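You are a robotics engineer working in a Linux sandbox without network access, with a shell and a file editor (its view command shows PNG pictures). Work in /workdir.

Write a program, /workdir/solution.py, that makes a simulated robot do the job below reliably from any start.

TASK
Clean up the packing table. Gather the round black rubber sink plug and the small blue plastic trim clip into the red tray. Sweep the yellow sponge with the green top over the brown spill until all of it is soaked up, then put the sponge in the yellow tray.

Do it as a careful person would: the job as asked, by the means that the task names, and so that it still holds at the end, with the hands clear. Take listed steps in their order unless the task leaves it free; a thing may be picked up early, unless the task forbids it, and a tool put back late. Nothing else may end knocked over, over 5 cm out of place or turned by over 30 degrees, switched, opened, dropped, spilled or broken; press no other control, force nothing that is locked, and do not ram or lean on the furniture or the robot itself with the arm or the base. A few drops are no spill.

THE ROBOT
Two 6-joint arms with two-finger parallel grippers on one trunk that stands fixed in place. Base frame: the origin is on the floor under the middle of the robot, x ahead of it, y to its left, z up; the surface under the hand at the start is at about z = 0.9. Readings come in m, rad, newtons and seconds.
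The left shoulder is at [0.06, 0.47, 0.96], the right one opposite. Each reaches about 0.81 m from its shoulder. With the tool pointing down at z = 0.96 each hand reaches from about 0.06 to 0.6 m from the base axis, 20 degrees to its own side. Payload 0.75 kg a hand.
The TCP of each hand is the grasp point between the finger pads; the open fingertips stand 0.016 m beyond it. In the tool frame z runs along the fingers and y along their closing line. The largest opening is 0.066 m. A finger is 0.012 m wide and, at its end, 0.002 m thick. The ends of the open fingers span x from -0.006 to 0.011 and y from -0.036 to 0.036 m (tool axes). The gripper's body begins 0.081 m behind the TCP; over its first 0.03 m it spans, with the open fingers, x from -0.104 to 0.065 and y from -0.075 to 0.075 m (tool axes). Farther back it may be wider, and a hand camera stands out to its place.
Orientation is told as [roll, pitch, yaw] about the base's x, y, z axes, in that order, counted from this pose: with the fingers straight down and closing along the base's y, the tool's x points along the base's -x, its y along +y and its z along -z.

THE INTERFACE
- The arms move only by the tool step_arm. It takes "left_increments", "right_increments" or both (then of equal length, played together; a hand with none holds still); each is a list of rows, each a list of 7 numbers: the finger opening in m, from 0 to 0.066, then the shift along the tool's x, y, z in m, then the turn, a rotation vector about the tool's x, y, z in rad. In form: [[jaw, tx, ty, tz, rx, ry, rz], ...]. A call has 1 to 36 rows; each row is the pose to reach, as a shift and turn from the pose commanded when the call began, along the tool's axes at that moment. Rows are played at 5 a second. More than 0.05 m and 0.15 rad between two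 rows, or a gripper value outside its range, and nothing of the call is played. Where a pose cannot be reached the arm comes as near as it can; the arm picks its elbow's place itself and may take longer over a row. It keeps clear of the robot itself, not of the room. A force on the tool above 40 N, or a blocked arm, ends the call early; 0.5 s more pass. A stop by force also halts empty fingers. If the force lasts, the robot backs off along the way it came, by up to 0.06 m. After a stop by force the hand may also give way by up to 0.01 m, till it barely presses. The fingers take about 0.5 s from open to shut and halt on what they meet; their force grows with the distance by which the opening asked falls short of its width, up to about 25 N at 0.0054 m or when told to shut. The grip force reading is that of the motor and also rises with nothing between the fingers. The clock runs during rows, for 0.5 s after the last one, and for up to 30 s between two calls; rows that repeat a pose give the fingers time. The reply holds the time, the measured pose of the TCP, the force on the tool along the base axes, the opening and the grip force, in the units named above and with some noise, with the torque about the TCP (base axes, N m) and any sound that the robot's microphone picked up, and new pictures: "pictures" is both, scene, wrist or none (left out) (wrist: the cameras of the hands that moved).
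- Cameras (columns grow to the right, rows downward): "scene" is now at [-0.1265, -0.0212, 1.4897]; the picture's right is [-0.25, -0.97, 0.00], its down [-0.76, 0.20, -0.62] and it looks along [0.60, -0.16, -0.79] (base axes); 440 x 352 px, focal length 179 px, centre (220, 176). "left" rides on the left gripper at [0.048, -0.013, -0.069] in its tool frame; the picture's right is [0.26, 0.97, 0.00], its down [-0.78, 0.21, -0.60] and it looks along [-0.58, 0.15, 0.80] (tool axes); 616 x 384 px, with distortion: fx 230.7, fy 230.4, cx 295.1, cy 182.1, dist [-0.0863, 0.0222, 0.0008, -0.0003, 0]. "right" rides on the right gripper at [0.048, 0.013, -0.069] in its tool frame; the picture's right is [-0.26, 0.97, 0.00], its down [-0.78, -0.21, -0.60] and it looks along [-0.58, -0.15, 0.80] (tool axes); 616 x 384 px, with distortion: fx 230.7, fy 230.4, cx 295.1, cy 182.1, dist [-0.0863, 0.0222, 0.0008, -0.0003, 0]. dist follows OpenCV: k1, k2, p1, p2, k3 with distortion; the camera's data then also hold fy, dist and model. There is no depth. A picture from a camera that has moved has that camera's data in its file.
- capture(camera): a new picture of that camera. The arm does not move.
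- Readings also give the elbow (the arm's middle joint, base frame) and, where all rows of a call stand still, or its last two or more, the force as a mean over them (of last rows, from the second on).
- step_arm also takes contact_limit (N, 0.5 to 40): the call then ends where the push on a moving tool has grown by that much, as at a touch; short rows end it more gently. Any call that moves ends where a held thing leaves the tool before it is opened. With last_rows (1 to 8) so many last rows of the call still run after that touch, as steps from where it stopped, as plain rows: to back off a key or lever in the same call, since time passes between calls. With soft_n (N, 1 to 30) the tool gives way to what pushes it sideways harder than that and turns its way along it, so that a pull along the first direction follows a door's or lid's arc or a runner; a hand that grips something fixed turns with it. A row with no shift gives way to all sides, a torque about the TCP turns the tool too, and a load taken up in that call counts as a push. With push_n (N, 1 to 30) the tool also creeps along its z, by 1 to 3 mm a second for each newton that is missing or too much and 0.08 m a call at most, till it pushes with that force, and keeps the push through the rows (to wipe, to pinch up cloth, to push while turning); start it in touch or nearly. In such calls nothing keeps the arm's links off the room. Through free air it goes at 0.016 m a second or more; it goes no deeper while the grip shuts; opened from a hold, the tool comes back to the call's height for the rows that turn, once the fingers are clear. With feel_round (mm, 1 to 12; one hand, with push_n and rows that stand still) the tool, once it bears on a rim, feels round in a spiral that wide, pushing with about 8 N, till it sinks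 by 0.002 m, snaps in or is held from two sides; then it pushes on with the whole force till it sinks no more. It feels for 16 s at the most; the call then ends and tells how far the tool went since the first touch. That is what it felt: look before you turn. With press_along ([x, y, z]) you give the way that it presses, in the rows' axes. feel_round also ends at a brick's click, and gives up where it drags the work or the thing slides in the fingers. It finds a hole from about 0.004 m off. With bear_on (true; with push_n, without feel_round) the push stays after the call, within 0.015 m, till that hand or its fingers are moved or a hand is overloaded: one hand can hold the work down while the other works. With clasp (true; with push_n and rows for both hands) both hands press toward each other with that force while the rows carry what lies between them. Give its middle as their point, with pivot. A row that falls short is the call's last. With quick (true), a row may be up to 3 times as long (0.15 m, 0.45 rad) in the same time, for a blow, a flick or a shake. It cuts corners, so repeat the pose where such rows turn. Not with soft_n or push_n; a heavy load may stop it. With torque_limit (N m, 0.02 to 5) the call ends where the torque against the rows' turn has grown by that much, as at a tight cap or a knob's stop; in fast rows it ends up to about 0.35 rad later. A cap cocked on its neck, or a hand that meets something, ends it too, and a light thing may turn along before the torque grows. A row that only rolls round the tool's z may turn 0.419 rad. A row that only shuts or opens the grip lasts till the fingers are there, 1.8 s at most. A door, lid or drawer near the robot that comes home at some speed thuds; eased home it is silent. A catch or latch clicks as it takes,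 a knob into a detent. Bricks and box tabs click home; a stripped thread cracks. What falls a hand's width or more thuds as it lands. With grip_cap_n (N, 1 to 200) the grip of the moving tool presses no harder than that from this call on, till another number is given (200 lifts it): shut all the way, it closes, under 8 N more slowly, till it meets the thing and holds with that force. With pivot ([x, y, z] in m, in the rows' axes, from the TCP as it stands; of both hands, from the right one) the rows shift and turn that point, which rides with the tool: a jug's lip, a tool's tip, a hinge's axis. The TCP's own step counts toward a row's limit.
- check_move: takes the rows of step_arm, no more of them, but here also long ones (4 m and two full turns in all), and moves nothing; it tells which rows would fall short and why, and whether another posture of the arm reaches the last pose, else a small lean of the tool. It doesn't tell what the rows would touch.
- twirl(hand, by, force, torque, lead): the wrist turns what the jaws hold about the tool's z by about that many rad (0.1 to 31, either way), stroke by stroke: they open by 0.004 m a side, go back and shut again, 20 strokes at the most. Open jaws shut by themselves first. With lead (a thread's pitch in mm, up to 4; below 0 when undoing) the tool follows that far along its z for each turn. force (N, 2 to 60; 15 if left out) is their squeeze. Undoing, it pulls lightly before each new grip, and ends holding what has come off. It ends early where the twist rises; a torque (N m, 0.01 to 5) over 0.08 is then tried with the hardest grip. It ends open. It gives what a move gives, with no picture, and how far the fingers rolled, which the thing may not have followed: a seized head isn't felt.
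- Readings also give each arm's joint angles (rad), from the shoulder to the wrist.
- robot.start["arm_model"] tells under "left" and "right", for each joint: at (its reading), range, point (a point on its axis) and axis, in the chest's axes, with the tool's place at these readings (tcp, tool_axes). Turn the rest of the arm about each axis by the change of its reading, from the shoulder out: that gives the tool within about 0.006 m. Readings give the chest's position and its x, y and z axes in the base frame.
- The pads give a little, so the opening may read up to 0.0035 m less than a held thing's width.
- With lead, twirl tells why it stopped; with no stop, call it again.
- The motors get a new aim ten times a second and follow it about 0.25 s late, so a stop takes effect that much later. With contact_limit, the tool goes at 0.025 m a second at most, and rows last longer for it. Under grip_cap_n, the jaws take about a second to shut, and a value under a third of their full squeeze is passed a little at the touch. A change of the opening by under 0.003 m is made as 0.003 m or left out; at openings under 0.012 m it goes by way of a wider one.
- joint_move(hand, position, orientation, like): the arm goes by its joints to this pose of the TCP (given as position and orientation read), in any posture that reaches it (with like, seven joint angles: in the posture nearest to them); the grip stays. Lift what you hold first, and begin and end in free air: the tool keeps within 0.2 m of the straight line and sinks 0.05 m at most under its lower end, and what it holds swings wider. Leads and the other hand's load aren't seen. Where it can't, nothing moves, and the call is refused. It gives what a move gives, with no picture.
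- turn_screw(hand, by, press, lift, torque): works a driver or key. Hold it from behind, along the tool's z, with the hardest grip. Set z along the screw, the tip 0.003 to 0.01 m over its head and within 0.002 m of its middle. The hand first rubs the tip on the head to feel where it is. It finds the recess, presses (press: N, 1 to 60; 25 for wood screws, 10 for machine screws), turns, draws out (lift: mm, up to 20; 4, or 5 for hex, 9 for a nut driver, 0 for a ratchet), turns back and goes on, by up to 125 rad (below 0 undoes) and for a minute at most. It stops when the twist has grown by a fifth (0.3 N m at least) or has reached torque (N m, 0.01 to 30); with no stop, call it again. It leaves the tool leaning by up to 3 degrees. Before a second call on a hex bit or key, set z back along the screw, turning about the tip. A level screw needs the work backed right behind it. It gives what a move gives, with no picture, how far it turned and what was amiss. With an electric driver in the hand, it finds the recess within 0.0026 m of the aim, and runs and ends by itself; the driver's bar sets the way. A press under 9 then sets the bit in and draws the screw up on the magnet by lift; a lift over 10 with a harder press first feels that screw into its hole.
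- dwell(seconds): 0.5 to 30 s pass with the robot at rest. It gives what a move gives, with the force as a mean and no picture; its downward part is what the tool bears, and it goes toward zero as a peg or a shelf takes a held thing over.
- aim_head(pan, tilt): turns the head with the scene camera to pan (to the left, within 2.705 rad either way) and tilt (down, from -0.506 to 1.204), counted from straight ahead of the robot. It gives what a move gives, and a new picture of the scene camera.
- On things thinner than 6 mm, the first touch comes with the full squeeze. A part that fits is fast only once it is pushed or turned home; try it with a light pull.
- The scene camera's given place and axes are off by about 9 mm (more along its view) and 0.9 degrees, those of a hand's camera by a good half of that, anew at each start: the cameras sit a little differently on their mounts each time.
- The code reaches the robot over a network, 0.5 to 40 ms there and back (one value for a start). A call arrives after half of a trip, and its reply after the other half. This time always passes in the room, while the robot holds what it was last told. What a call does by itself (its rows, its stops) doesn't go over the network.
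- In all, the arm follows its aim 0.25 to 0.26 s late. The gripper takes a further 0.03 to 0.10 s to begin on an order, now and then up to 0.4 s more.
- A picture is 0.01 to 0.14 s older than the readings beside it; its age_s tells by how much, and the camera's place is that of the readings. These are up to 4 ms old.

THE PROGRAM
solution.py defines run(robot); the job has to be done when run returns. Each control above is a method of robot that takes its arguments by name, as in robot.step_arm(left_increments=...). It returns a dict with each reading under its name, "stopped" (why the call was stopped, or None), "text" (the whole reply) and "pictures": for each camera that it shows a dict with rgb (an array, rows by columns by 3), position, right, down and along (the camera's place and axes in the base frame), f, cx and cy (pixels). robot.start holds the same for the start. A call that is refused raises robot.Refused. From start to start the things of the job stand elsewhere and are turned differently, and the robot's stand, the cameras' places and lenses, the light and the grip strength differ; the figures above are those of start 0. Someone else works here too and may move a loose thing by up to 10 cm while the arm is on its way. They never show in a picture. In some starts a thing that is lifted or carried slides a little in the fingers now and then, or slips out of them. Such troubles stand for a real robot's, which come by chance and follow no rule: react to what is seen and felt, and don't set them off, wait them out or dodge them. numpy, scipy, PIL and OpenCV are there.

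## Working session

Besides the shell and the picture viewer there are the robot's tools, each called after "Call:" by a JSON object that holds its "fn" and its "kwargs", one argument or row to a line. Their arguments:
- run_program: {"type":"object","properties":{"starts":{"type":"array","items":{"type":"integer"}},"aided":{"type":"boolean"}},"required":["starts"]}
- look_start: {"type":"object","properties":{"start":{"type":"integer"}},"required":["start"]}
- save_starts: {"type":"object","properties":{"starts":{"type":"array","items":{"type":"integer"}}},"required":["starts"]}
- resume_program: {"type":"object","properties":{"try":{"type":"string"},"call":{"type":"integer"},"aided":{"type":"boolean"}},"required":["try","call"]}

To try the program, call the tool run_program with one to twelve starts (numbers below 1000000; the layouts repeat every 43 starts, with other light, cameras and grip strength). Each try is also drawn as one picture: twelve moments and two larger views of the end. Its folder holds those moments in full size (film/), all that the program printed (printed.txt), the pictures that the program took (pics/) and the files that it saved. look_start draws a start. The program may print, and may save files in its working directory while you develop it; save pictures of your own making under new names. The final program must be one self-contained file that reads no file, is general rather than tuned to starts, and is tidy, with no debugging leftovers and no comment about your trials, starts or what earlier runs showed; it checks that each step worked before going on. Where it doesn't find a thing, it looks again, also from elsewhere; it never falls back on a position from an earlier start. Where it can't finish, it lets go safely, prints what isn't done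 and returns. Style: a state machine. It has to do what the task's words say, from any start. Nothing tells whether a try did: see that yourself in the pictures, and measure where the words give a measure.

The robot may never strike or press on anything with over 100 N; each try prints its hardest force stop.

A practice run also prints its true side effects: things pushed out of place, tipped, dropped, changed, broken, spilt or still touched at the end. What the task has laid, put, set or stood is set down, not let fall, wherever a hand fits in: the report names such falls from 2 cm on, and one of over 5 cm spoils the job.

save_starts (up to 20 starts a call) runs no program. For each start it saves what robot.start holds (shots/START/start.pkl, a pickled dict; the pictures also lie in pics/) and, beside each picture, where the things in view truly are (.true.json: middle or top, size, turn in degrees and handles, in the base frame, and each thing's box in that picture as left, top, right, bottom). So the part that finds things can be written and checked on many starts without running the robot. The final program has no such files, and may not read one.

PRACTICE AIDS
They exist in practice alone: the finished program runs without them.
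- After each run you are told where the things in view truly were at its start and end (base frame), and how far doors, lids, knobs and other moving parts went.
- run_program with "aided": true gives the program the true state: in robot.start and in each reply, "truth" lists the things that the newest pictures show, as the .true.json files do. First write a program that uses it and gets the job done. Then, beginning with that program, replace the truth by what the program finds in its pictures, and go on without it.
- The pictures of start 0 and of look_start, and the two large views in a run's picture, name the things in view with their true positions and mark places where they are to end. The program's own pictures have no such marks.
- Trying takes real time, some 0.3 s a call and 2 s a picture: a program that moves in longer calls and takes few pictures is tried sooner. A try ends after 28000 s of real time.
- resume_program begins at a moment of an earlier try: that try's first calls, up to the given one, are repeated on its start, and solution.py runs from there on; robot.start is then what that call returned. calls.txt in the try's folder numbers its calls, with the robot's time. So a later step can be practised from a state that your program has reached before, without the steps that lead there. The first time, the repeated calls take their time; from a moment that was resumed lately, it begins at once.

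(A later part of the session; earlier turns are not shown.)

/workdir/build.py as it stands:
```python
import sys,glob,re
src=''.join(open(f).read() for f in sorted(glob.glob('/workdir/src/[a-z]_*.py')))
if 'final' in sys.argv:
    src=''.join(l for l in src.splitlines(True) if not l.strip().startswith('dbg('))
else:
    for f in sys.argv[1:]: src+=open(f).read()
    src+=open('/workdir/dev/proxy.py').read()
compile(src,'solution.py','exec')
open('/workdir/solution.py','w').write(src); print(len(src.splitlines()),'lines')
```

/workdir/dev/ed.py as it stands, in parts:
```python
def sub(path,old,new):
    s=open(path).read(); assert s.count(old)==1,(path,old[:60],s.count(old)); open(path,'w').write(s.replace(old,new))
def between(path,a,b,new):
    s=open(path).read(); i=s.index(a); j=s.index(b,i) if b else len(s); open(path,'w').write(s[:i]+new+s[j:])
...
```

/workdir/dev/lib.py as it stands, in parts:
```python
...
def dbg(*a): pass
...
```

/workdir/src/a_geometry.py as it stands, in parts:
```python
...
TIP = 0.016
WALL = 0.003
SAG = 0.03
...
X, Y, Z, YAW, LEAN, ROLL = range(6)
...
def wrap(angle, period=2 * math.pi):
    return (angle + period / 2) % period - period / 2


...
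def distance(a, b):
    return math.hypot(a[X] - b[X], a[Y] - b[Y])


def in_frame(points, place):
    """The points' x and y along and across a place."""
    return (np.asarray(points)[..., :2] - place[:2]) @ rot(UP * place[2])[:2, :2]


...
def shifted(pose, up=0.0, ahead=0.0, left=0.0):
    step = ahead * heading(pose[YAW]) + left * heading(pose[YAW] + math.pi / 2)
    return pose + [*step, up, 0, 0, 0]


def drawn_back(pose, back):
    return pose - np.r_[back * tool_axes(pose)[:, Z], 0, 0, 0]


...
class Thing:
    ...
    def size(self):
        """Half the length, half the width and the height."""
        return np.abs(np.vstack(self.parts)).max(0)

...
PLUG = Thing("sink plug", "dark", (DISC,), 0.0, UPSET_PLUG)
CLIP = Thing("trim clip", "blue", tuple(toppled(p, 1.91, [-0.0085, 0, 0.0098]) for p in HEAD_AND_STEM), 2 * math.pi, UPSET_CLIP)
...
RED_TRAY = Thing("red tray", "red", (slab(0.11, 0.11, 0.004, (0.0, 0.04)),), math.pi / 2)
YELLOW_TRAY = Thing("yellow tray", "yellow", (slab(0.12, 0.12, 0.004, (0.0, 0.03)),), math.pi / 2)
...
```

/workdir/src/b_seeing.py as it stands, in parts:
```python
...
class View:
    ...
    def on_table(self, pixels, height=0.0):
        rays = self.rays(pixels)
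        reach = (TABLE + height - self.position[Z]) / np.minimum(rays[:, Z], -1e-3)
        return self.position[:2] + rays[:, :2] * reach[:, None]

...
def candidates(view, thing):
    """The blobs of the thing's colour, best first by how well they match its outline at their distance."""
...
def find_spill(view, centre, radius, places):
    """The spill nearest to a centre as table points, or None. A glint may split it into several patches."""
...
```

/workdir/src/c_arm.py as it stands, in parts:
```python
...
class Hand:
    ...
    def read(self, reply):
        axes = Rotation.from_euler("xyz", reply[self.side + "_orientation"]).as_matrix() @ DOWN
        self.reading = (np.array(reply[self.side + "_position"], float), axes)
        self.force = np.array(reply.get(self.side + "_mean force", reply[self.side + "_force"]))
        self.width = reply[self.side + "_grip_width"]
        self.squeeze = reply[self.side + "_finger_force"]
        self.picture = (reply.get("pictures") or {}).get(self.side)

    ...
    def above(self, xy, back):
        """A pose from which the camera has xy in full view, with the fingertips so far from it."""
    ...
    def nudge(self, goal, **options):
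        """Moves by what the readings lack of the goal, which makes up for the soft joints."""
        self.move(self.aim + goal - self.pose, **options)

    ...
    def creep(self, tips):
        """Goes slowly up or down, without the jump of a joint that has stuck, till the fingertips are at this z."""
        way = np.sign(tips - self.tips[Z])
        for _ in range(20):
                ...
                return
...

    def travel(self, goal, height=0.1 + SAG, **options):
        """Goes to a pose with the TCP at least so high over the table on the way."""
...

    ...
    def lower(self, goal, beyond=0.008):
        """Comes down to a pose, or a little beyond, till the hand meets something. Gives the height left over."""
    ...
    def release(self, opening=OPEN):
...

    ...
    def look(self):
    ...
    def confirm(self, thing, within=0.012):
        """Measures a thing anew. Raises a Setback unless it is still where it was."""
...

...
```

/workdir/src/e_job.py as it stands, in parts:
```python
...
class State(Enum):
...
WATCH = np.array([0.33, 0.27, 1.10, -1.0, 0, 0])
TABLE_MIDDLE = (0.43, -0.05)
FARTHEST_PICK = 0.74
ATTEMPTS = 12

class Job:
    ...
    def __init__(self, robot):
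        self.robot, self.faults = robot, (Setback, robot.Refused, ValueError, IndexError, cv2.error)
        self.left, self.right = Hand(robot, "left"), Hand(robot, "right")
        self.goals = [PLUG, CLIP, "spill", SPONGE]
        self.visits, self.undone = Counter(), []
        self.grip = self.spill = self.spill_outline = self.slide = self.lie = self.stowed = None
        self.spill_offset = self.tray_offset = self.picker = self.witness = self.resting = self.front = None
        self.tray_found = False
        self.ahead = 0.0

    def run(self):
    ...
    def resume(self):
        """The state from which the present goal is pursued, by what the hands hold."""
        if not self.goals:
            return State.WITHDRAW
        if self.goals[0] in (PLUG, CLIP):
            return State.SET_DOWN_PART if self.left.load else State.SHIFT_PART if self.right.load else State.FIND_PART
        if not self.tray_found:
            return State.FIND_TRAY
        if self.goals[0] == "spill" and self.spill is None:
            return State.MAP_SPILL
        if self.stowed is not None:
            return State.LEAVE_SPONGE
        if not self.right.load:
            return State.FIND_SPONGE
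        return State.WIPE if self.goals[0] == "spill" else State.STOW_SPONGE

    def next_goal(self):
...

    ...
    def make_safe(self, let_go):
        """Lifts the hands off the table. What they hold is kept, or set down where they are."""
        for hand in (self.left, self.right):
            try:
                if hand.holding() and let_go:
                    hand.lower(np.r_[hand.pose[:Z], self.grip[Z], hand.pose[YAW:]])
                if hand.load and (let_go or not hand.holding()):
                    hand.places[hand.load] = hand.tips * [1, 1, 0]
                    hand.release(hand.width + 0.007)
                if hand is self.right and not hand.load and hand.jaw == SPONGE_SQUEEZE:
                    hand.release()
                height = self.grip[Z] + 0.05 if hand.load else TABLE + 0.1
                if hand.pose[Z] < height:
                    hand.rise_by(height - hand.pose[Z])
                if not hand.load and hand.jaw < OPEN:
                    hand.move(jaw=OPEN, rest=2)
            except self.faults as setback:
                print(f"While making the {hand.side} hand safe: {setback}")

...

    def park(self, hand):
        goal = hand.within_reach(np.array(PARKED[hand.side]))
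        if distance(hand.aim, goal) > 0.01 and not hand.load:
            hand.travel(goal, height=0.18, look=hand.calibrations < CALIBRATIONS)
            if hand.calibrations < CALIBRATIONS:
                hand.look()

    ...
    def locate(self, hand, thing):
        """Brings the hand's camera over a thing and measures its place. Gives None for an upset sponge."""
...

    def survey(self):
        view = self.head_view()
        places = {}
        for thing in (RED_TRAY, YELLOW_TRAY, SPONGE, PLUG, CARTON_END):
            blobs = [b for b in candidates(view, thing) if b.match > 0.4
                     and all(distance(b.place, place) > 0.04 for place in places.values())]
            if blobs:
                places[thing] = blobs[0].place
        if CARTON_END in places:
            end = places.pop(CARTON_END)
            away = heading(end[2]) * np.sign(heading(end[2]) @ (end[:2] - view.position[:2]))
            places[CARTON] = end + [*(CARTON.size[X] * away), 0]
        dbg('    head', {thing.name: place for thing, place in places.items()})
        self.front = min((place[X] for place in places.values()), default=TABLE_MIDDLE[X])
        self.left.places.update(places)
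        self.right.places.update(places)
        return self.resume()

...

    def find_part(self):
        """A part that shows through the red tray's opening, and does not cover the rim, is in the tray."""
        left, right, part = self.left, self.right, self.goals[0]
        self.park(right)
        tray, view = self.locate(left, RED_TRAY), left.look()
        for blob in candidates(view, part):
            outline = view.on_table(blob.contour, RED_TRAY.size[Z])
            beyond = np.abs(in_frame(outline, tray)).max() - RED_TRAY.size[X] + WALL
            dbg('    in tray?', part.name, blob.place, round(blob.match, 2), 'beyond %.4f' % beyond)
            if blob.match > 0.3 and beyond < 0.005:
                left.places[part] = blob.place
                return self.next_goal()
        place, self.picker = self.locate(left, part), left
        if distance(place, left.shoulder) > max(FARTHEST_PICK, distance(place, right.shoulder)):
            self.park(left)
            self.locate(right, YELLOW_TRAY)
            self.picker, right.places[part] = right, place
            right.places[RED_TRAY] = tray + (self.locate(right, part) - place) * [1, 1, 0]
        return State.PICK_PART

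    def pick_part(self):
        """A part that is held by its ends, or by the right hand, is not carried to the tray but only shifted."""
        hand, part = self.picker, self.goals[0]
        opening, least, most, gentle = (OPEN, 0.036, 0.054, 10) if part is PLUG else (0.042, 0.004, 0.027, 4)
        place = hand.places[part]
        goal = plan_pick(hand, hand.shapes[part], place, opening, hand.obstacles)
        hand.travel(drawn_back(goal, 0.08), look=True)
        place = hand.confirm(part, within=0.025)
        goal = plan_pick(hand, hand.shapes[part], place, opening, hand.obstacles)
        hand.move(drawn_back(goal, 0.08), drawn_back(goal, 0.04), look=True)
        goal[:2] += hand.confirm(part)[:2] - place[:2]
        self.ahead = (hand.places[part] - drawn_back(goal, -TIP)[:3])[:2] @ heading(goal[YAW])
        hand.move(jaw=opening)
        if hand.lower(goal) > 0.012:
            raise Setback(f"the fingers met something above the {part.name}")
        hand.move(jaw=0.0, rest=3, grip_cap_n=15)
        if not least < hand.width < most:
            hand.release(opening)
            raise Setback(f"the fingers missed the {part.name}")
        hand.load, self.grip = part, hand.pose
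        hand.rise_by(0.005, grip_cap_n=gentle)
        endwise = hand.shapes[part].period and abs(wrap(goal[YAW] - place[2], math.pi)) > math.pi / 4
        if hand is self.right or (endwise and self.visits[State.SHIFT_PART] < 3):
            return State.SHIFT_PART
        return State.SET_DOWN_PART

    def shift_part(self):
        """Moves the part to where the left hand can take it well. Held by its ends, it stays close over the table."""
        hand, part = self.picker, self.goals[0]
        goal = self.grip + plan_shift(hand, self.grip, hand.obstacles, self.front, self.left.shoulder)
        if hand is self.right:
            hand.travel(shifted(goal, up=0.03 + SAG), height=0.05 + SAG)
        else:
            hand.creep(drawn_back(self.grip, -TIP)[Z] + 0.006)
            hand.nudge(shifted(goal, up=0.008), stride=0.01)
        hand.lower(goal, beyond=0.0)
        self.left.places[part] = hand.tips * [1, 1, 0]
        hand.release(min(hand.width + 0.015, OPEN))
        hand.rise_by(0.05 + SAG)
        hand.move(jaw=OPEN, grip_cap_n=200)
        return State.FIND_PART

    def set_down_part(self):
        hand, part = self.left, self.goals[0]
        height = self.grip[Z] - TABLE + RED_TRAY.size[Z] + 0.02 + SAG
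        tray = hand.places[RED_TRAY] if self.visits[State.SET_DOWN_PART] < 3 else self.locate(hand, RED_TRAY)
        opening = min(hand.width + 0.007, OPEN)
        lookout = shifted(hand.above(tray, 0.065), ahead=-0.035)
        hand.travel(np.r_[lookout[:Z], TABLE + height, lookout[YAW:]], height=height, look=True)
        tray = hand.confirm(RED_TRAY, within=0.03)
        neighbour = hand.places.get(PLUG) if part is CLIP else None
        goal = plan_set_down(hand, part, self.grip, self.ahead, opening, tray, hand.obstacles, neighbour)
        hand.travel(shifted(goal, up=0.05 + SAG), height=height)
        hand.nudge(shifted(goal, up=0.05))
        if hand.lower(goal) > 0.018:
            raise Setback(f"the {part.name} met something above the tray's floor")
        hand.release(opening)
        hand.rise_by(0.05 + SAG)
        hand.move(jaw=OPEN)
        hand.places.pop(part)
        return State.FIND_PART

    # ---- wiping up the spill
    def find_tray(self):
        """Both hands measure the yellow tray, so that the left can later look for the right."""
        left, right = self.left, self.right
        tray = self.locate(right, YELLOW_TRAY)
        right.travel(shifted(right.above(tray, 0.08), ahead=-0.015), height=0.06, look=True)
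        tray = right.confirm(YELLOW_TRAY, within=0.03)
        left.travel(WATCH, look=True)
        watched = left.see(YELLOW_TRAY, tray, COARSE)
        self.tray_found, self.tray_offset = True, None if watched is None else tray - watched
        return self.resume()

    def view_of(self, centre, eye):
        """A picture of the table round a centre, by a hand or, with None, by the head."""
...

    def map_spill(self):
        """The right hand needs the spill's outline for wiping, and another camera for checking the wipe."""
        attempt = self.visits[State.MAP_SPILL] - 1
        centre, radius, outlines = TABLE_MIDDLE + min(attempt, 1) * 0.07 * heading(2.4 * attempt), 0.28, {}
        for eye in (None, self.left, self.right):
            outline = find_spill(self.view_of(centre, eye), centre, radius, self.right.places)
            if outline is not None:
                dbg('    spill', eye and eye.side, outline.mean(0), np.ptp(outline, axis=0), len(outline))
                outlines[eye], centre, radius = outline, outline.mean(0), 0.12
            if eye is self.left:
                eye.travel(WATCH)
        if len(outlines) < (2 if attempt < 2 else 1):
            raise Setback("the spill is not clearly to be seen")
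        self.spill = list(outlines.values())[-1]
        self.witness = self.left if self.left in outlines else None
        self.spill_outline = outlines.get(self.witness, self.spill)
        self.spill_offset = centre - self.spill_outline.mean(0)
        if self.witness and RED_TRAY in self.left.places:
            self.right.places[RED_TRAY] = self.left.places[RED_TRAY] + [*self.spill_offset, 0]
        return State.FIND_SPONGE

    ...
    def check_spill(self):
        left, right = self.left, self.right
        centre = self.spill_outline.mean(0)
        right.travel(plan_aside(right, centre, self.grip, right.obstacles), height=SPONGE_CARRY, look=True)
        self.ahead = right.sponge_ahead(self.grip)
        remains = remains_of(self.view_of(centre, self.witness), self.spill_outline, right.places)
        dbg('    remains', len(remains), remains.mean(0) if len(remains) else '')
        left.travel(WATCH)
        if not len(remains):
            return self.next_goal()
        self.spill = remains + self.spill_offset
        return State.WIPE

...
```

View /workdir/tmp/a.png

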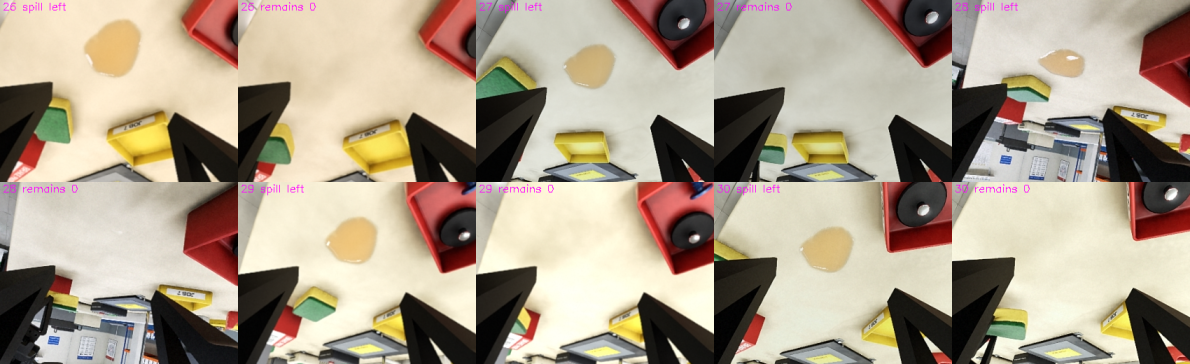

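View /workdir/runs/061_start28/film.png

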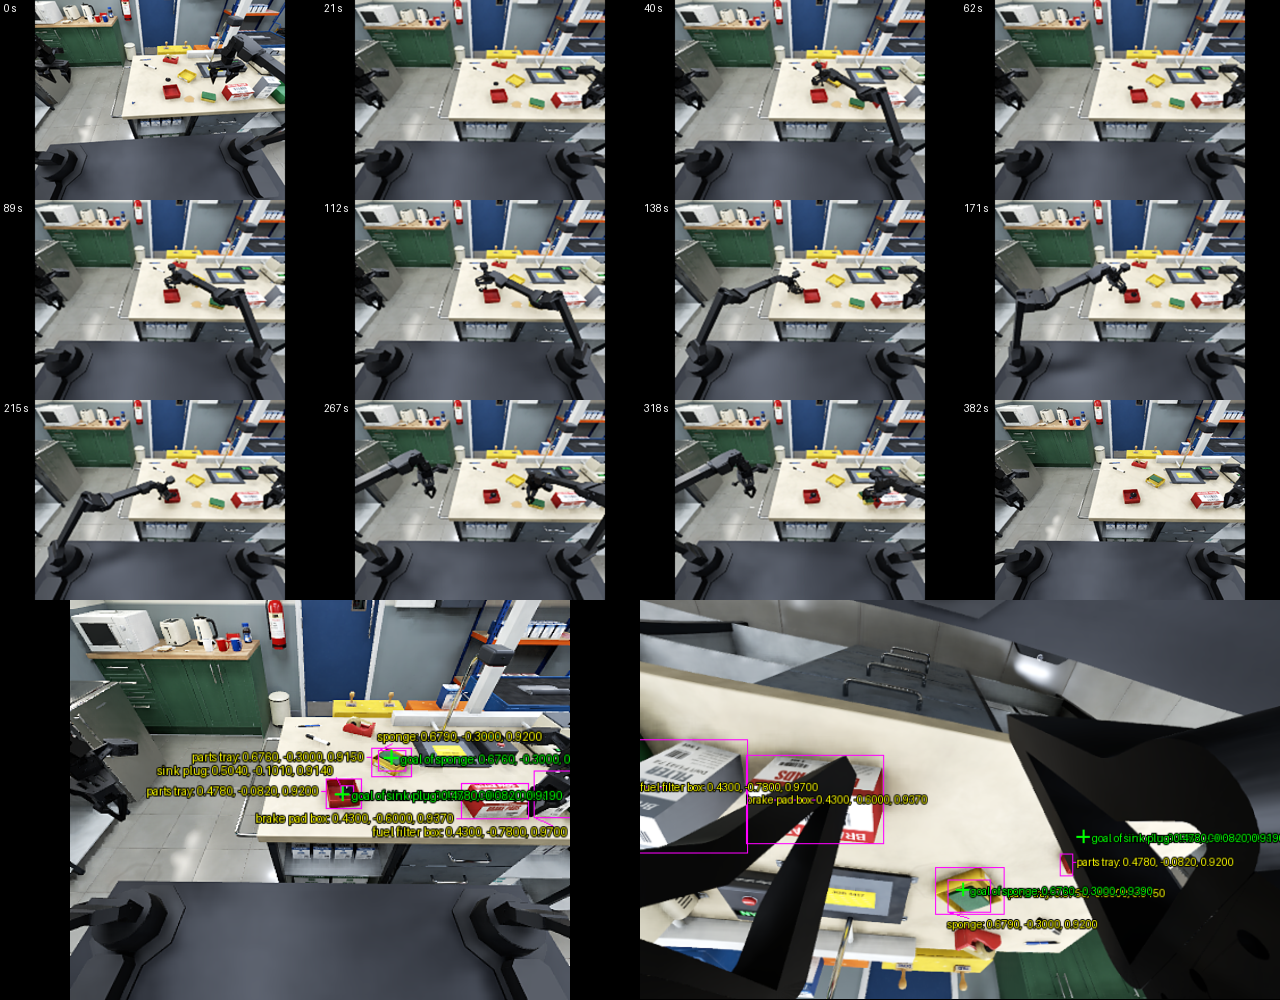

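```bash
cd /workdir; awk '/STATE SHIFT_PART/{n++} n==2{print}' runs/061_start28/trace.txt | grep -v calibrate | cut -c1-160 | head -24; awk '/STATE SET_DOWN_PART/{n++} n>=1{print}' runs/061_start28/trace.txt | grep -v "^  #\|calibrate\|fit " | cut -c1-160 | head -60; cat runs/061_start28/calls.txt | wc -l; ls runs/061_start28/pics | grep png | tr '\n' ' '
```

```text
STATE SHIFT_PART
    choose: slack 0.0121 room 0.0081 cost 0.0576
  #48 r t=99.9 n=8 p=[0.5622, -0.0193, 0.9637] o=[0.142, -0.688, 0.319] F=[-5.43, -5.71, -3.06] w=0.0439 ff=10.5 pic   
  #49 r t=101.3 n=4 p=[0.5634, -0.0179, 0.9677] o=[0.112, -0.597, 0.304] F=[-22.71, -23.04, -6.22] w=0.0439 ff=11.0 pic   
  #50 r t=102.6 n=3 p=[0.5628, -0.0173, 0.9584] o=[0.098, -0.569, 0.316] F=[-21.86, -22.26, -5.36] w=0.0439 ff=10.9 pic   
  #51 r t=103.8 n=3 p=[0.5619, -0.0168, 0.9503] o=[0.096, -0.562, 0.321] F=[6.32, 6.43, 6.25] w=0.0439 ff=10.5 pic   
  #52 r t=104.9 n=3 p=[0.5609, -0.0189, 0.9385] o=[0.084, -0.549, 0.321] F=[-5.86, -5.89, 0.31] w=0.0439 ff=10.2 pic   
  #53 r t=106.0 n=3 p=[0.5625, -0.0176, 0.9288] o=[0.079, -0.539, 0.321] F=[-15.02, -14.72, -1.7] w=0.0439 ff=10.4 pic   
  #54 r t=107.2 n=3 p=[0.5618, -0.0163, 0.9251] o=[0.084, -0.534, 0.319] F=[-6.56, -6.55, 1.15] w=0.0439 ff=10.6 pic   
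  #55 r t=108.3 n=3 p=[0.562, -0.0156, 0.9215] o=[0.085, -0.536, 0.321] F=[9.07, 9.12, 5.37] w=0.0439 ff=11.0 pic   
    lowered, off [-0.0001  0.0021  0.0006 -0.0009  0.0121  0.0074]
  #56 r t=109.7 n=3 p=[0.5621, -0.016, 0.9215] o=[0.082, -0.536, 0.323] F=[-15.61, -15.68, -1.59] w=0.0588 ff=0.1 pic   
  #57 r t=111.0 n=4 p=[0.562, -0.0152, 0.9765] o=[0.159, -0.716, 0.316] F=[25.3, 24.8, 3.5] w=0.0588 ff=0.1 pic   
  #58 r t=112.0 n=1 p=[0.5623, -0.0157, 0.9765] o=[0.155, -0.717, 0.32] F=[18.81, 18.68, 0.51] w=0.0657 ff=0.0 pic {'grip_cap_n': 200}  
STATE FIND_PART
  #59 r t=117.7 n=26 p=[0.2218, -0.4703, 1.14] o=[0.073, -0.033, 0.494] F=[9.28, -0.09, 8.52] w=0.0657 ff=0.1 pic   
  #60 l t=122.9 n=23 p=[0.4168, -0.0294, 1.0434] o=[-0.043, -0.576, -0.924] F=[-12.04, 16.98, -5.52] w=0.0659 ff=0.1 pic   
    fit red tray [ 0.489  -0.0825  0.0945] err [0.8 0.9] 0.0018 match 0.85 misfit 0.17 shown 0.99 belied 0.01
    see red tray  [ 0.489  -0.0825  0.0945] twist [ 0.1 -3.1 -0. ] rise 0.0032
  #61 l t=124.6 n=5 p=[0.4218, 0.0006, 1.038] o=[-0.035, -0.455, -0.897] F=[-2.61, 2.86, -6.71] w=0.0659 ff=0.0 pic   
    fit red tray [ 0.4881 -0.0833  0.0915] err [ 0.4 -0.2] 0.0007 match 0.90 misfit 0.16 shown 0.99 belied 0.01
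    see red tray  [ 0.4881 -0.0833  0.0915] twist [ 0.5 -3.3 -0. ] rise 0.0039
    in tray? sink plug [ 0.5661 -0.0111  0.    ] 0.92 beyond 0.0476
    in tray? sink plug [ 0.2771 -0.4937  0.    ] 0.49 beyond 0.2552
STATE SET_DOWN_PART
    see red tray  [ 0.4888 -0.0834  0.0798] twist [-0.3 -3.2  0. ] rise 0.0002
    choose: slack 0.0220 room -0.0049 cost -0.0046
    lowered, off [ 0.0028 -0.0009  0.0065 -0.0444  0.058   0.0478]
STATE FIND_PART
    see red tray  [ 0.4881 -0.0843  0.067 ] twist [ 0.4 -3.6 -0. ] rise 0.0026
    in tray? sink plug [ 0.5149 -0.1069  0.    ] 0.95 beyond -0.0227
STATE FIND_PART
    see red tray  [ 0.488  -0.0846  0.0672] twist [ 0.4 -3.4 -0. ] rise 0.0033
    see trim clip  [ 0.406   0.1315 11.6039] twist [ 0.3 -3.4 -0. ] rise 0.0009
STATE PICK_PART
    choose: slack 0.0350 room 0.0570 cost 0.0002
    see trim clip  [0.4055 0.1329 5.3307] twist [ 0.6 -3.1 -0. ] rise 0.0007
    choose: slack 0.0350 room 0.0570 cost 0.0002
    see trim clip  [ 0.4058  0.1332 11.616 ] twist [ 0.9 -2.9 -0. ] rise 0.0002
    lowered, off [ 0.001   0.0005  0.0013 -0.0007  0.0006 -0.004 ]
STATE SET_DOWN_PART
    see red tray  [ 0.4892 -0.0834  0.0765] twist [-0.  -3.2 -0. ] rise 0.0017
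    choose: slack 0.0295 room -0.0030 cost -0.0050
    lowered, off [ 0.0014 -0.0031  0.     -0.0186  0.0271  0.0185]
STATE FIND_PART
    see red tray  [ 0.4842 -0.0813  0.1113] twist [ 0.6 -3.5 -0. ] rise 0.0035
    in tray? trim clip [ 0.4804 -0.082   5.236 ] 0.92 beyond -0.0137
STATE FIND_TRAY
    see yellow tray  [ 0.6837 -0.3003  0.7723] twist [-3.8  0.6  0. ] rise 0.0027
    see yellow tray  [ 0.6823 -0.3029  0.7589] twist [-4.2  0.7  0. ] rise 0.0006
    see yellow tray  [ 0.6735 -0.3116  0.7293] twist [ 2.  -3.4 -0.1] rise 0.0069
STATE MAP_SPILL
    spill None [ 0.4243 -0.2595] [0.06  0.068] 814
    see red tray  [ 0.4885 -0.0787  1.7047] twist [-0.6 -2.3 -0. ] rise 0.0038
    spill left [ 0.4285 -0.2606] [0.06  0.072] 840
    spill right [ 0.4163 -0.2583] [0.064 0.076] 936
STATE FIND_SPONGE
    lie [ 0.4188 -0.3902  0.9293] [ 0.0272 -0.0153] tilt 1.8
    see sponge  [ 0.4219 -0.392   1.196 ] twist [-4.8 -0.5 -0. ] rise 0.0031
    carton [ 0.4724 -0.6051  2.2689] [ 0.4677 -0.6015  2.0664] 14.4
    choose: slack 0.0350 room 0.0488 cost 0.0047
STATE PICK_SPONGE
    see sponge  [ 0.411  -0.3945  1.1836] twist [-3.7 -0.5 -0. ] rise 0.0038
    see sponge  [ 0.4097 -0.3939  1.1764] twist [-3.2 -0.3 -0. ] rise 0.0039
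    slide -71.3 -0.4 0.1
    see sponge  [ 0.4096 -0.3937  1.1759] twist [-3.1 -0.2 -0. ] rise 0.0038
    slide -63.4 0.1 -0.2
    see sponge  [ 0.4099 -0.3936  1.1744] twist [-3.1 -0.1 -0. ] rise 0.0036
    slide -56.0 -0.1 -0.4
    see sponge  [ 0.4098 -0.3935  1.1737] twist [-3.1 -0.2 -0. ] rise 0.0036
    slide -49.2 0.1 0.0
    see sponge  [ 0.4095 -0.3937  4.3156] twist [-3.1 -0.2 -0. ] rise 0.0039
    slide -42.5 -0.4 0.1
    see sponge  [ 0.4098 -0.3936  1.1723] twist [-3.1 -0.1 -0. ] rise 0.0037
    slide -34.9 0.2 0.0
    see sponge  [ 0.41   -0.3935  4.3138] twist [-3.1  0.1 -0. ] rise 0.0035
    slide -27.8 0.0 0.1
    see sponge  [ 0.4104 -0.3941  4.3143] twist [-3.2  0.2 -0. ] rise 0.0035
    slide -21.5 -0.5 -0.0
    see sponge  [ 0.4106 -0.3943  4.3113] twist [-3.2  0.1 -0. ] rise 0.0035
    slide -14.2 0.2 -0.2
    ahead 0.005851125313242493 0.017176615997025302
STATE WIPE
    choose: slack 0.0350 room 0.0000 cost -0.0200
208
000_left.png 000_right.png 000_scene.png 001_left.png 002_right.png 004_scene.png 005_left.png 007_left.png 010_right.png 011_right.png 013_right.png 014_right.png 042_left.png 044_left.png 047_right.png 048_right.png 050_right.png 051_right.png 078_left.png 080_left.png 081_left.png 082_left.png 084_left.png 098_left.png 117_left.png 119_left.png 120_left.png 121_left.png 122_left.png 124_left.png 135_left.png 153_left.png 154_right.png 155_right.png 157_left.png 160_scene.png 161_left.png 163_right.png 165_right.png 166_right.png 168_right.png 169_right.png 170_right.png 171_right.png 173_right.png 174_right.png 175_right.png 176_right.png 177_right.png 181_right.png 203_right.png 205_left.png 207_left.png 208_right.png 209_left.png 222_right.png 238_right.png 241_right.png 243_right.png 
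```

```bash
cd /workdir; cp -r src tmp/src_ctx8; cat dev/ed.py; python3 - <<'EOF'
exec(open('/workdir/dev/ed.py').read())
sub(J,'''FARTHEST_PICK = 0.74
''','''EASY_REACH = {PLUG: 0.74, CLIP: 0.66, RED_TRAY: 0.70}
SIGHT = 0.86
''')
sub(J,'''        self.grip = self.spill = self.spill_outline = self.slide = self.lie = self.stowed = None
        self.spill_offset = self.tray_offset = self.picker = self.witness = self.resting = self.front = None
        self.tray_found = False
        self.ahead = 0.0
''','''        self.front = None  # Things stood as near as this x, so the table reaches so far.
        self.grip, self.ahead = None, 0.0  # The pose in which the load was gripped, and its offset from the fingertips.
        self.picker = self.carrier = self.left  # The hands that pick a part up and that put it into the tray.
        self.endwise, self.in_tray = False, None  # How the part is held, and where in the red tray the other one lies.
        self.tray_found, self.tray_offset = False, None  # The yellow tray, as the right hand sees it less the left.
        self.spill = self.witness = self.spill_outline = self.spill_offset = None
        self.lie = self.slide = self.stowed = self.resting = None
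''')
sub(J,'''            return State.SET_DOWN_PART if self.left.load else State.SHIFT_PART if self.right.load else State.FIND_PART
''','''            if not self.picker.load:
                return State.FIND_PART
            return State.SET_DOWN_PART if self.picker is self.carrier else State.SHIFT_PART
''')
sub(J,'''                    hand.places[hand.load] = hand.tips * [1, 1, 0]
                    hand.release(hand.width + 0.007)
''','''                    self.note(hand.load, hand.tips * [1, 1, 0])
                    hand.release(hand.width + 0.007)
''')
sub(J,'''    def park(self, hand):
''','''    def other(self, hand):
        return self.right if hand is self.left else self.left

    def note(self, thing, place):
        self.left.places[thing] = self.right.places[thing] = place

    def strain(self, hand, *things):
        """How far the things lie beyond a hand's easy reach."""
        known = [thing for thing in things if thing in hand.places]
        return max((distance(hand.places[thing], hand.shoulder) - EASY_REACH[thing] for thing in known), default=-1.0)

    def hand_for(self, *things):
        """The left hand, unless the things lie far out for it and the right one reaches them better."""
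        left, right = (self.strain(hand, *things) for hand in (self.left, self.right))
        return self.left if left < max(right, 0.0) else self.right

    def park(self, hand):
''')
sub(J,'''    def survey(self):
''','''    def search(self, thing):
        """Locates a thing with the hand on whose side it was last seen, or else with the other. Gives that hand."""
        hand = self.hand_for(thing)
        self.park(self.other(hand))
        try:
            place = self.locate(hand, thing)
        except Setback:
            self.park(hand)
            hand = self.other(hand)
            place = self.locate(hand, thing)
        self.note(thing, place)
        return hand

    def survey(self):
''')
sub(J,'''        self.left.places.update(places)
        self.right.places.update(places)
''','''        for thing, place in places.items():
            self.note(thing, place)
''')
between(J,'''    def find_part(self):''','''    def pick_part(self):''','''    def find_part(self):
        """A part that shows through the red tray's opening, and does not cover the rim, is in the tray."""
        part, looker = self.goals[0], self.search(RED_TRAY)
        tray, view = looker.places[RED_TRAY], looker.look()
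        for blob in candidates(view, part):
            outline = view.on_table(blob.contour, RED_TRAY.size[Z])
            beyond = np.abs(in_frame(outline, tray)).max() - RED_TRAY.size[X] + WALL
            dbg('    in tray?', part.name, blob.place, round(blob.match, 2), 'beyond %.4f' % beyond)
            if blob.match > 0.3 and beyond < 0.005:
                self.in_tray = blob.place[:2] - tray[:2]
                return self.next_goal()
        finder = self.search(part)
        self.picker = self.carrier = self.hand_for(part, RED_TRAY)
        if self.strain(self.picker, part, RED_TRAY) > 0:
            self.picker, self.carrier = self.hand_for(part), self.hand_for(RED_TRAY)
        dbg('    hands', looker.side, finder.side, self.picker.side, self.carrier.side)
        if self.right in (looker, finder, self.picker):  # The hand that picks goes by its own measures.
            self.park(self.other(self.picker))
            for thing in (YELLOW_TRAY, RED_TRAY):
                if thing in self.picker.places and distance(self.picker.places[thing], self.picker.shoulder) < SIGHT:
                    self.locate(self.picker, thing)
            self.locate(self.picker, part)
        return State.PICK_PART

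''')
sub(J,'''        """A part that is held by its ends, or by the right hand, is not carried to the tray but only shifted."""
''','''        """A part that is held by its ends, or by a hand too far from the tray, is only shifted and taken anew."""
''')
sub(J,'''        endwise = hand.shapes[part].period and abs(wrap(goal[YAW] - place[2], math.pi)) > math.pi / 4
        if hand is self.right or (endwise and self.visits[State.SHIFT_PART] < 3):
            return State.SHIFT_PART
        return State.SET_DOWN_PART
''','''        self.endwise = hand.shapes[part].period and abs(wrap(goal[YAW] - place[2], math.pi)) > math.pi / 4
        return State.SHIFT_PART if self.endwise and self.visits[State.SHIFT_PART] < 3 else self.resume()
''')
sub(J,'''        """Moves the part to where the left hand can take it well. Held by its ends, it stays close over the table."""
''','''        """Moves the part to where it can be taken well. Held by its ends, it stays close over the table."""
''')
sub(J,'''self.front, self.left.shoulder)
        if hand is self.right:
            hand.travel(shifted(goal, up=0.03 + SAG), height=0.05 + SAG)
        else:
            hand.creep(drawn_back(self.grip, -TIP)[Z] + 0.006)
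            hand.nudge(shifted(goal, up=0.008), stride=0.01)
        hand.lower(goal, beyond=0.0)
        self.left.places[part] = hand.tips * [1, 1, 0]
''','''self.front, self.carrier.shoulder)
        if self.endwise:
            hand.creep(drawn_back(self.grip, -TIP)[Z] + 0.006)
            hand.nudge(shifted(goal, up=0.008), stride=0.01)
        else:
            hand.travel(shifted(goal, up=0.03 + SAG), height=0.05 + SAG)
        hand.lower(goal, beyond=0.0)
        self.note(part, hand.tips * [1, 1, 0])
''')
sub(J,'''        hand, part = self.left, self.goals[0]
        height = self.grip[Z]''','''        hand, part = self.carrier, self.goals[0]
        height = self.grip[Z]''')
sub(J,'''        neighbour = hand.places.get(PLUG) if part is CLIP else None
''','''        neighbour = None if self.in_tray is None else tray[:2] + self.in_tray
''')
sub(J,'''        hand.places.pop(part)
        return State.FIND_PART
''','''        self.left.places.pop(part)
        self.right.places.pop(part)
        return State.FIND_PART
''')
sub(J,'''        left, right = self.left, self.right
        tray = self.locate(right, YELLOW_TRAY)
''','''        left, right = self.left, self.right
        tray = self.locate(right, YELLOW_TRAY)
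''')
sub(J,'''            outline = find_spill(self.view_of(centre, eye), centre, radius, self.right.places)
''','''            if eye and distance(centre, eye.shoulder) > SIGHT:
                continue
            outline = find_spill(self.view_of(centre, eye), centre, radius, self.right.places)
''')
EOF
python3 build.py; grep -n "def find_tray" -A12 src/e_job.py; python3 - <<'EOF'
import sys; sys.argv=['x']
exec(open('/workdir/dev/lib.py').read()) if False else None
EOF
sed -n 1,30p dev/lib.py
```

```text
def sub(path,old,new):
    s=open(path).read(); assert s.count(old)==1,(path,old[:60],s.count(old)); open(path,'w').write(s.replace(old,new))
def between(path,a,b,new):
    s=open(path).read(); i=s.index(a); j=s.index(b,i) if b else len(s); open(path,'w').write(s[:i]+new+s[j:])
A='/workdir/src/a_geometry.py'; J='/workdir/src/e_job.py'; P='/workdir/src/d_planning.py'; B='/workdir/src/b_seeing.py'; C='/workdir/src/c_arm.py'
1522 lines
310:    def find_tray(self):
311-        """Both hands measure the yellow tray, so that the left can later look for the right."""
312-        left, right = self.left, self.right
313-        tray = self.locate(right, YELLOW_TRAY)
314-        right.travel(shifted(right.above(tray, 0.08), ahead=-0.015), height=0.06, look=True)
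315-        tray = right.confirm(YELLOW_TRAY, within=0.03)
316-        left.travel(WATCH, look=True)
317-        watched = left.see(YELLOW_TRAY, tray, COARSE)
318-        self.tray_found, self.tray_offset = True, None if watched is None else tray - watched
319-        return self.resume()
320-
321-    def view_of(self, centre, eye):
322-        """A picture of the table round a centre, by a hand or, with None, by the head."""
import sys,pickle,glob; sys.path.insert(0,'/workdir')
for f in sorted(glob.glob('/workdir/src/[a-z]_*.py')): exec(compile(open(f).read(),f,'exec'))
from mont import montage
np.set_printoptions(precision=4,suppress=True,linewidth=200)
def dbg(*a): pass
class Fake:
    def __init__(s,log): s.start=log[0][2]
def load(run): return pickle.load(open(f'/workdir/runs/{run}/log.pkl','rb'))
def true(r,thing):
    for t in r.get('truth',[]):
        if t['name']==thing.name or (t['name']=='parts tray' and 'tray' in thing.name and abs(t['size'][0]-2*thing.size[0])<0.003):
            return np.r_[t['centre'][:2],np.radians(t.get('yaw',0))]
S=(0,1,2,4,5,6,7,8,9,10,11,12)
def overlay(pic,v,th,f,half=110,z=2):
    b=min(candidates(v,th)[:3],key=lambda b:distance(b.place,f.place)); u,w=b.contour.mean(0).astype(int)
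    im=np.ascontiguousarray(np.pad(pic['rgb'],((half,half),(half,half),(0,0)))[w:w+2*half,u:u+2*half,::-1]); im=cv2.resize(im,None,fx=z,fy=z,interpolation=cv2.INTER_CUBIC)
    for part in th.placed(f.place):
        sil=v.silhouette(part,f.error); px=cv2.projectPoints(np.c_[sil,np.ones(len(sil))],np.zeros(3),np.zeros(3),v.lens,v.dist)[0][:,0]
        cv2.polylines(im,[np.round(((px-[u-half,w-half])+0.5)*z-0.5).astype(np.int32)],True,(0,0,255),1)
    for e in v.edge(b.contour,len(th.parts)==1): cv2.circle(im,tuple(np.round((e-[u-half,w-half]+0.5)*z-0.5).astype(int)),0,(255,0,0))
    return im
```

```bash
cd /workdir; python3 - <<'EOF'
exec(open('/workdir/dev/ed.py').read())
sub(J,'''{PLUG: 0.74, CLIP: 0.66, RED_TRAY: 0.70}''','''{PLUG: 0.74, CLIP: 0.68, RED_TRAY: 0.71}''')
sub(J,'''        tray = self.locate(right, YELLOW_TRAY)
        right.travel(shifted(right.above(tray, 0.08), ahead=-0.015), height=0.06, look=True)
        tray = right.confirm(YELLOW_TRAY, within=0.03)
        left.travel(WATCH, look=True)
''','''        left.travel(WATCH)
        tray = self.locate(right, YELLOW_TRAY)
        right.travel(shifted(right.above(tray, 0.08), ahead=-0.015), height=0.06, look=True)
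        tray = right.confirm(YELLOW_TRAY, within=0.03)
''')
EOF
python3 build.py
```

```text
1522 lines
```

Call:
{"fn": "run_program", "kwargs": {
  "starts": [71,114,157,200,243,286],
  "aided": true
}}

```text
start 71: the program ran to its end; ended at 397 s after 207 calls; force stops 1, the hardest at 40 N; side effects: none; picture: runs/062_start71/film.png
truly, at the start (base frame, m): trim clip middle [0.405, 0.131, 0.909], turned -54.0 degrees; parts tray middle [0.483, -0.137, 0.92], turned 96.0 degrees; sink plug middle [0.644, -0.133, 0.91], turned 51.0 degrees; sponge middle [0.415, -0.392, 0.916]; parts tray middle [0.676, -0.3, 0.915], turned -136.0 degrees
truly, at the end (base frame, m): trim clip middle [0.509, -0.15, 0.913], turned 161.0 degrees; parts tray middle [0.486, -0.136, 0.92], turned 94.0 degrees; sink plug middle [0.488, -0.123, 0.914], turned 62.0 degrees; sponge middle [0.668, -0.305, 0.92]; parts tray middle [0.676, -0.3, 0.915], turned -136.0 degrees; brake pad box middle [0.43, -0.6, 0.937], turned -86.0 degrees; fuel filter box middle [0.43, -0.78, 0.97], turned -98.0 degrees
truly, parts that move: top packing table drawer slides from 0 (shut) to 336 (open) mm: 0 at the start, 0 to 0 on the way, 0 at the end; second packing table drawer slides from 0 (shut) to 336 (open) mm: 0 at the start, 0 to 0 on the way, 0 at the end
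PICK_PART: the sink plug is not where it was
WIPE: the right arm was stopped on its way
The job is done.

start 114: the program ran to its end; ended at 374 s after 209 calls; force stops 0; side effects: none; picture: runs/062_start114/film.png
truly, at the start (base frame, m): parts tray middle [0.483, -0.137, 0.92], turned 96.0 degrees; sink plug middle [0.644, -0.133, 0.91], turned 51.0 degrees; sponge middle [0.415, -0.392, 0.916]; parts tray middle [0.676, -0.3, 0.915], turned -136.0 degrees; brake pad box middle [0.43, -0.6, 0.937], turned -86.0 degrees
truly, at the end (base frame, m): trim clip middle [0.483, -0.137, 0.913], turned -180.0 degrees; parts tray middle [0.484, -0.125, 0.92], turned 91.0 degrees; sink plug middle [0.502, -0.096, 0.914], turned 72.0 degrees; sponge middle [0.673, -0.303, 0.92]; parts tray middle [0.676, -0.3, 0.915], turned -136.0 degrees; brake pad box middle [0.43, -0.6, 0.937], turned -86.0 degrees; fuel filter box middle [0.43, -0.78, 0.97], turned -98.0 degrees
truly, parts that move: top packing table drawer slides from 0 (shut) to 336 (open) mm: 0 at the start, 0 to 0 on the way, 0 at the end; second packing table drawer slides from 0 (shut) to 336 (open) mm: 0 at the start, 0 to 0 on the way, 0 at the end
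The job is done.

start 157: the program ran to its end; ended at 396 s after 207 calls; force stops 0; side effects: none; picture: runs/062_start157/film.png
truly, at the start (base frame, m): trim clip middle [0.405, 0.131, 0.909], turned -54.0 degrees; parts tray middle [0.483, -0.137, 0.92], turned 96.0 degrees; sink plug middle [0.644, -0.133, 0.91], turned 51.0 degrees; sponge middle [0.415, -0.392, 0.916]; parts tray middle [0.676, -0.3, 0.915], turned -136.0 degrees; brake pad box middle [0.43, -0.6, 0.937], turned -86.0 degrees
truly, at the end (base frame, m): trim clip middle [0.482, -0.159, 0.913], turned -64.0 degrees; parts tray middle [0.485, -0.132, 0.92], turned 92.0 degrees; sink plug middle [0.492, -0.114, 0.914], turned 69.0 degrees; sponge middle [0.669, -0.306, 0.92]; parts tray middle [0.677, -0.304, 0.915], turned -136.0 degrees; brake pad box middle [0.43, -0.6, 0.937], turned -86.0 degrees; fuel filter box middle [0.43, -0.78, 0.97], turned -98.0 degrees
truly, parts that move: top packing table drawer slides from 0 (shut) to 336 (open) mm: 0 at the start, 0 to 0 on the way, 0 at the end; second packing table drawer slides from 0 (shut) to 336 (open) mm: 0 at the start, 0 to 0 on the way, 0 at the end
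The job is done.

start 200: the program ran to its end; ended at 343 s after 179 calls; force stops 0; side effects: none; picture: runs/062_start200/film.png
truly, at the start (base frame, m): trim clip middle [0.405, 0.131, 0.909], turned -54.0 degrees; parts tray middle [0.483, -0.137, 0.92], turned 96.0 degrees; sink plug middle [0.644, -0.133, 0.91], turned 51.0 degrees; sponge middle [0.415, -0.392, 0.916]; parts tray middle [0.676, -0.3, 0.915], turned -136.0 degrees; brake pad box middle [0.43, -0.6, 0.937], turned -86.0 degrees
truly, at the end (base frame, m): trim clip middle [0.51, -0.147, 0.913], turned 165.0 degrees; parts tray middle [0.484, -0.131, 0.92], turned 94.0 degrees; sink plug middle [0.502, -0.105, 0.914], turned 71.0 degrees; sponge middle [0.673, -0.307, 0.92]; parts tray middle [0.676, -0.3, 0.915], turned -136.0 degrees; brake pad box middle [0.43, -0.6, 0.937], turned -86.0 degrees; fuel filter box middle [0.43, -0.78, 0.97], turned -98.0 degrees
truly, parts that move: top packing table drawer slides from 0 (shut) to 336 (open) mm: 0 at the start, 0 to 0 on the way, 0 at the end; second packing table drawer slides from 0 (shut) to 336 (open) mm: 0 at the start, 0 to 0 on the way, 0 at the end
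The job is done.

start 243: the program ran to its end; ended at 368 s after 187 calls; force stops 0; side effects: none; picture: runs/062_start243/film.png
truly, at the start (base frame, m): parts tray middle [0.483, -0.137, 0.92], turned 96.0 degrees; sink plug middle [0.644, -0.133, 0.91], turned 51.0 degrees; sponge middle [0.415, -0.392, 0.916]; parts tray middle [0.676, -0.3, 0.915], turned -136.0 degrees; brake pad box middle [0.43, -0.6, 0.937], turned -86.0 degrees
truly, at the end (base frame, m): trim clip middle [0.501, -0.151, 0.912], turned -175.0 degrees; parts tray middle [0.485, -0.132, 0.92], turned 94.0 degrees; sink plug middle [0.49, -0.118, 0.914], turned 72.0 degrees; sponge middle [0.671, -0.302, 0.92]; parts tray middle [0.676, -0.3, 0.915], turned -136.0 degrees; brake pad box middle [0.43, -0.6, 0.937], turned -86.0 degrees; fuel filter box middle [0.43, -0.78, 0.97], turned -98.0 degrees
truly, parts that move: top packing table drawer slides from 0 (shut) to 336 (open) mm: 0 at the start, 0 to 0 on the way, 0 at the end; second packing table drawer slides from 0 (shut) to 336 (open) mm: 0 at the start, 0 to 0 on the way, 0 at the end
PICK_PART: the sink plug is not where it was
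The job is done.

start 286: the program ran to its end; ended at 354 s after 191 calls; force stops 0; side effects: none; picture: runs/062_start286/film.png
truly, at the start (base frame, m): parts tray middle [0.483, -0.137, 0.92], turned 96.0 degrees; sink plug middle [0.644, -0.133, 0.91], turned 51.0 degrees; sponge middle [0.415, -0.392, 0.916]; parts tray middle [0.676, -0.3, 0.915], turned -136.0 degrees; brake pad box middle [0.43, -0.6, 0.937], turned -86.0 degrees; fuel filter box middle [0.43, -0.78, 0.97], turned -98.0 degrees
truly, at the end (base frame, m): trim clip middle [0.524, -0.136, 0.913], turned 174.0 degrees; parts tray middle [0.5, -0.124, 0.92], turned 106.0 degrees; sink plug middle [0.509, -0.092, 0.914], turned 85.0 degrees; sponge middle [0.656, -0.28, 0.92]; parts tray middle [0.661, -0.293, 0.915], turned -141.0 degrees; brake pad box middle [0.43, -0.6, 0.937], turned -86.0 degrees; fuel filter box middle [0.43, -0.78, 0.97], turned -98.0 degrees
truly, parts that move: top packing table drawer slides from 0 (shut) to 336 (open) mm: 0 at the start, 0 to 0 on the way, 0 at the end; second packing table drawer slides from 0 (shut) to 336 (open) mm: 0 at the start, 0 to 0 on the way, 0 at the end
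STOW_SPONGE: the yellow tray is not where it was
The job is done.
```

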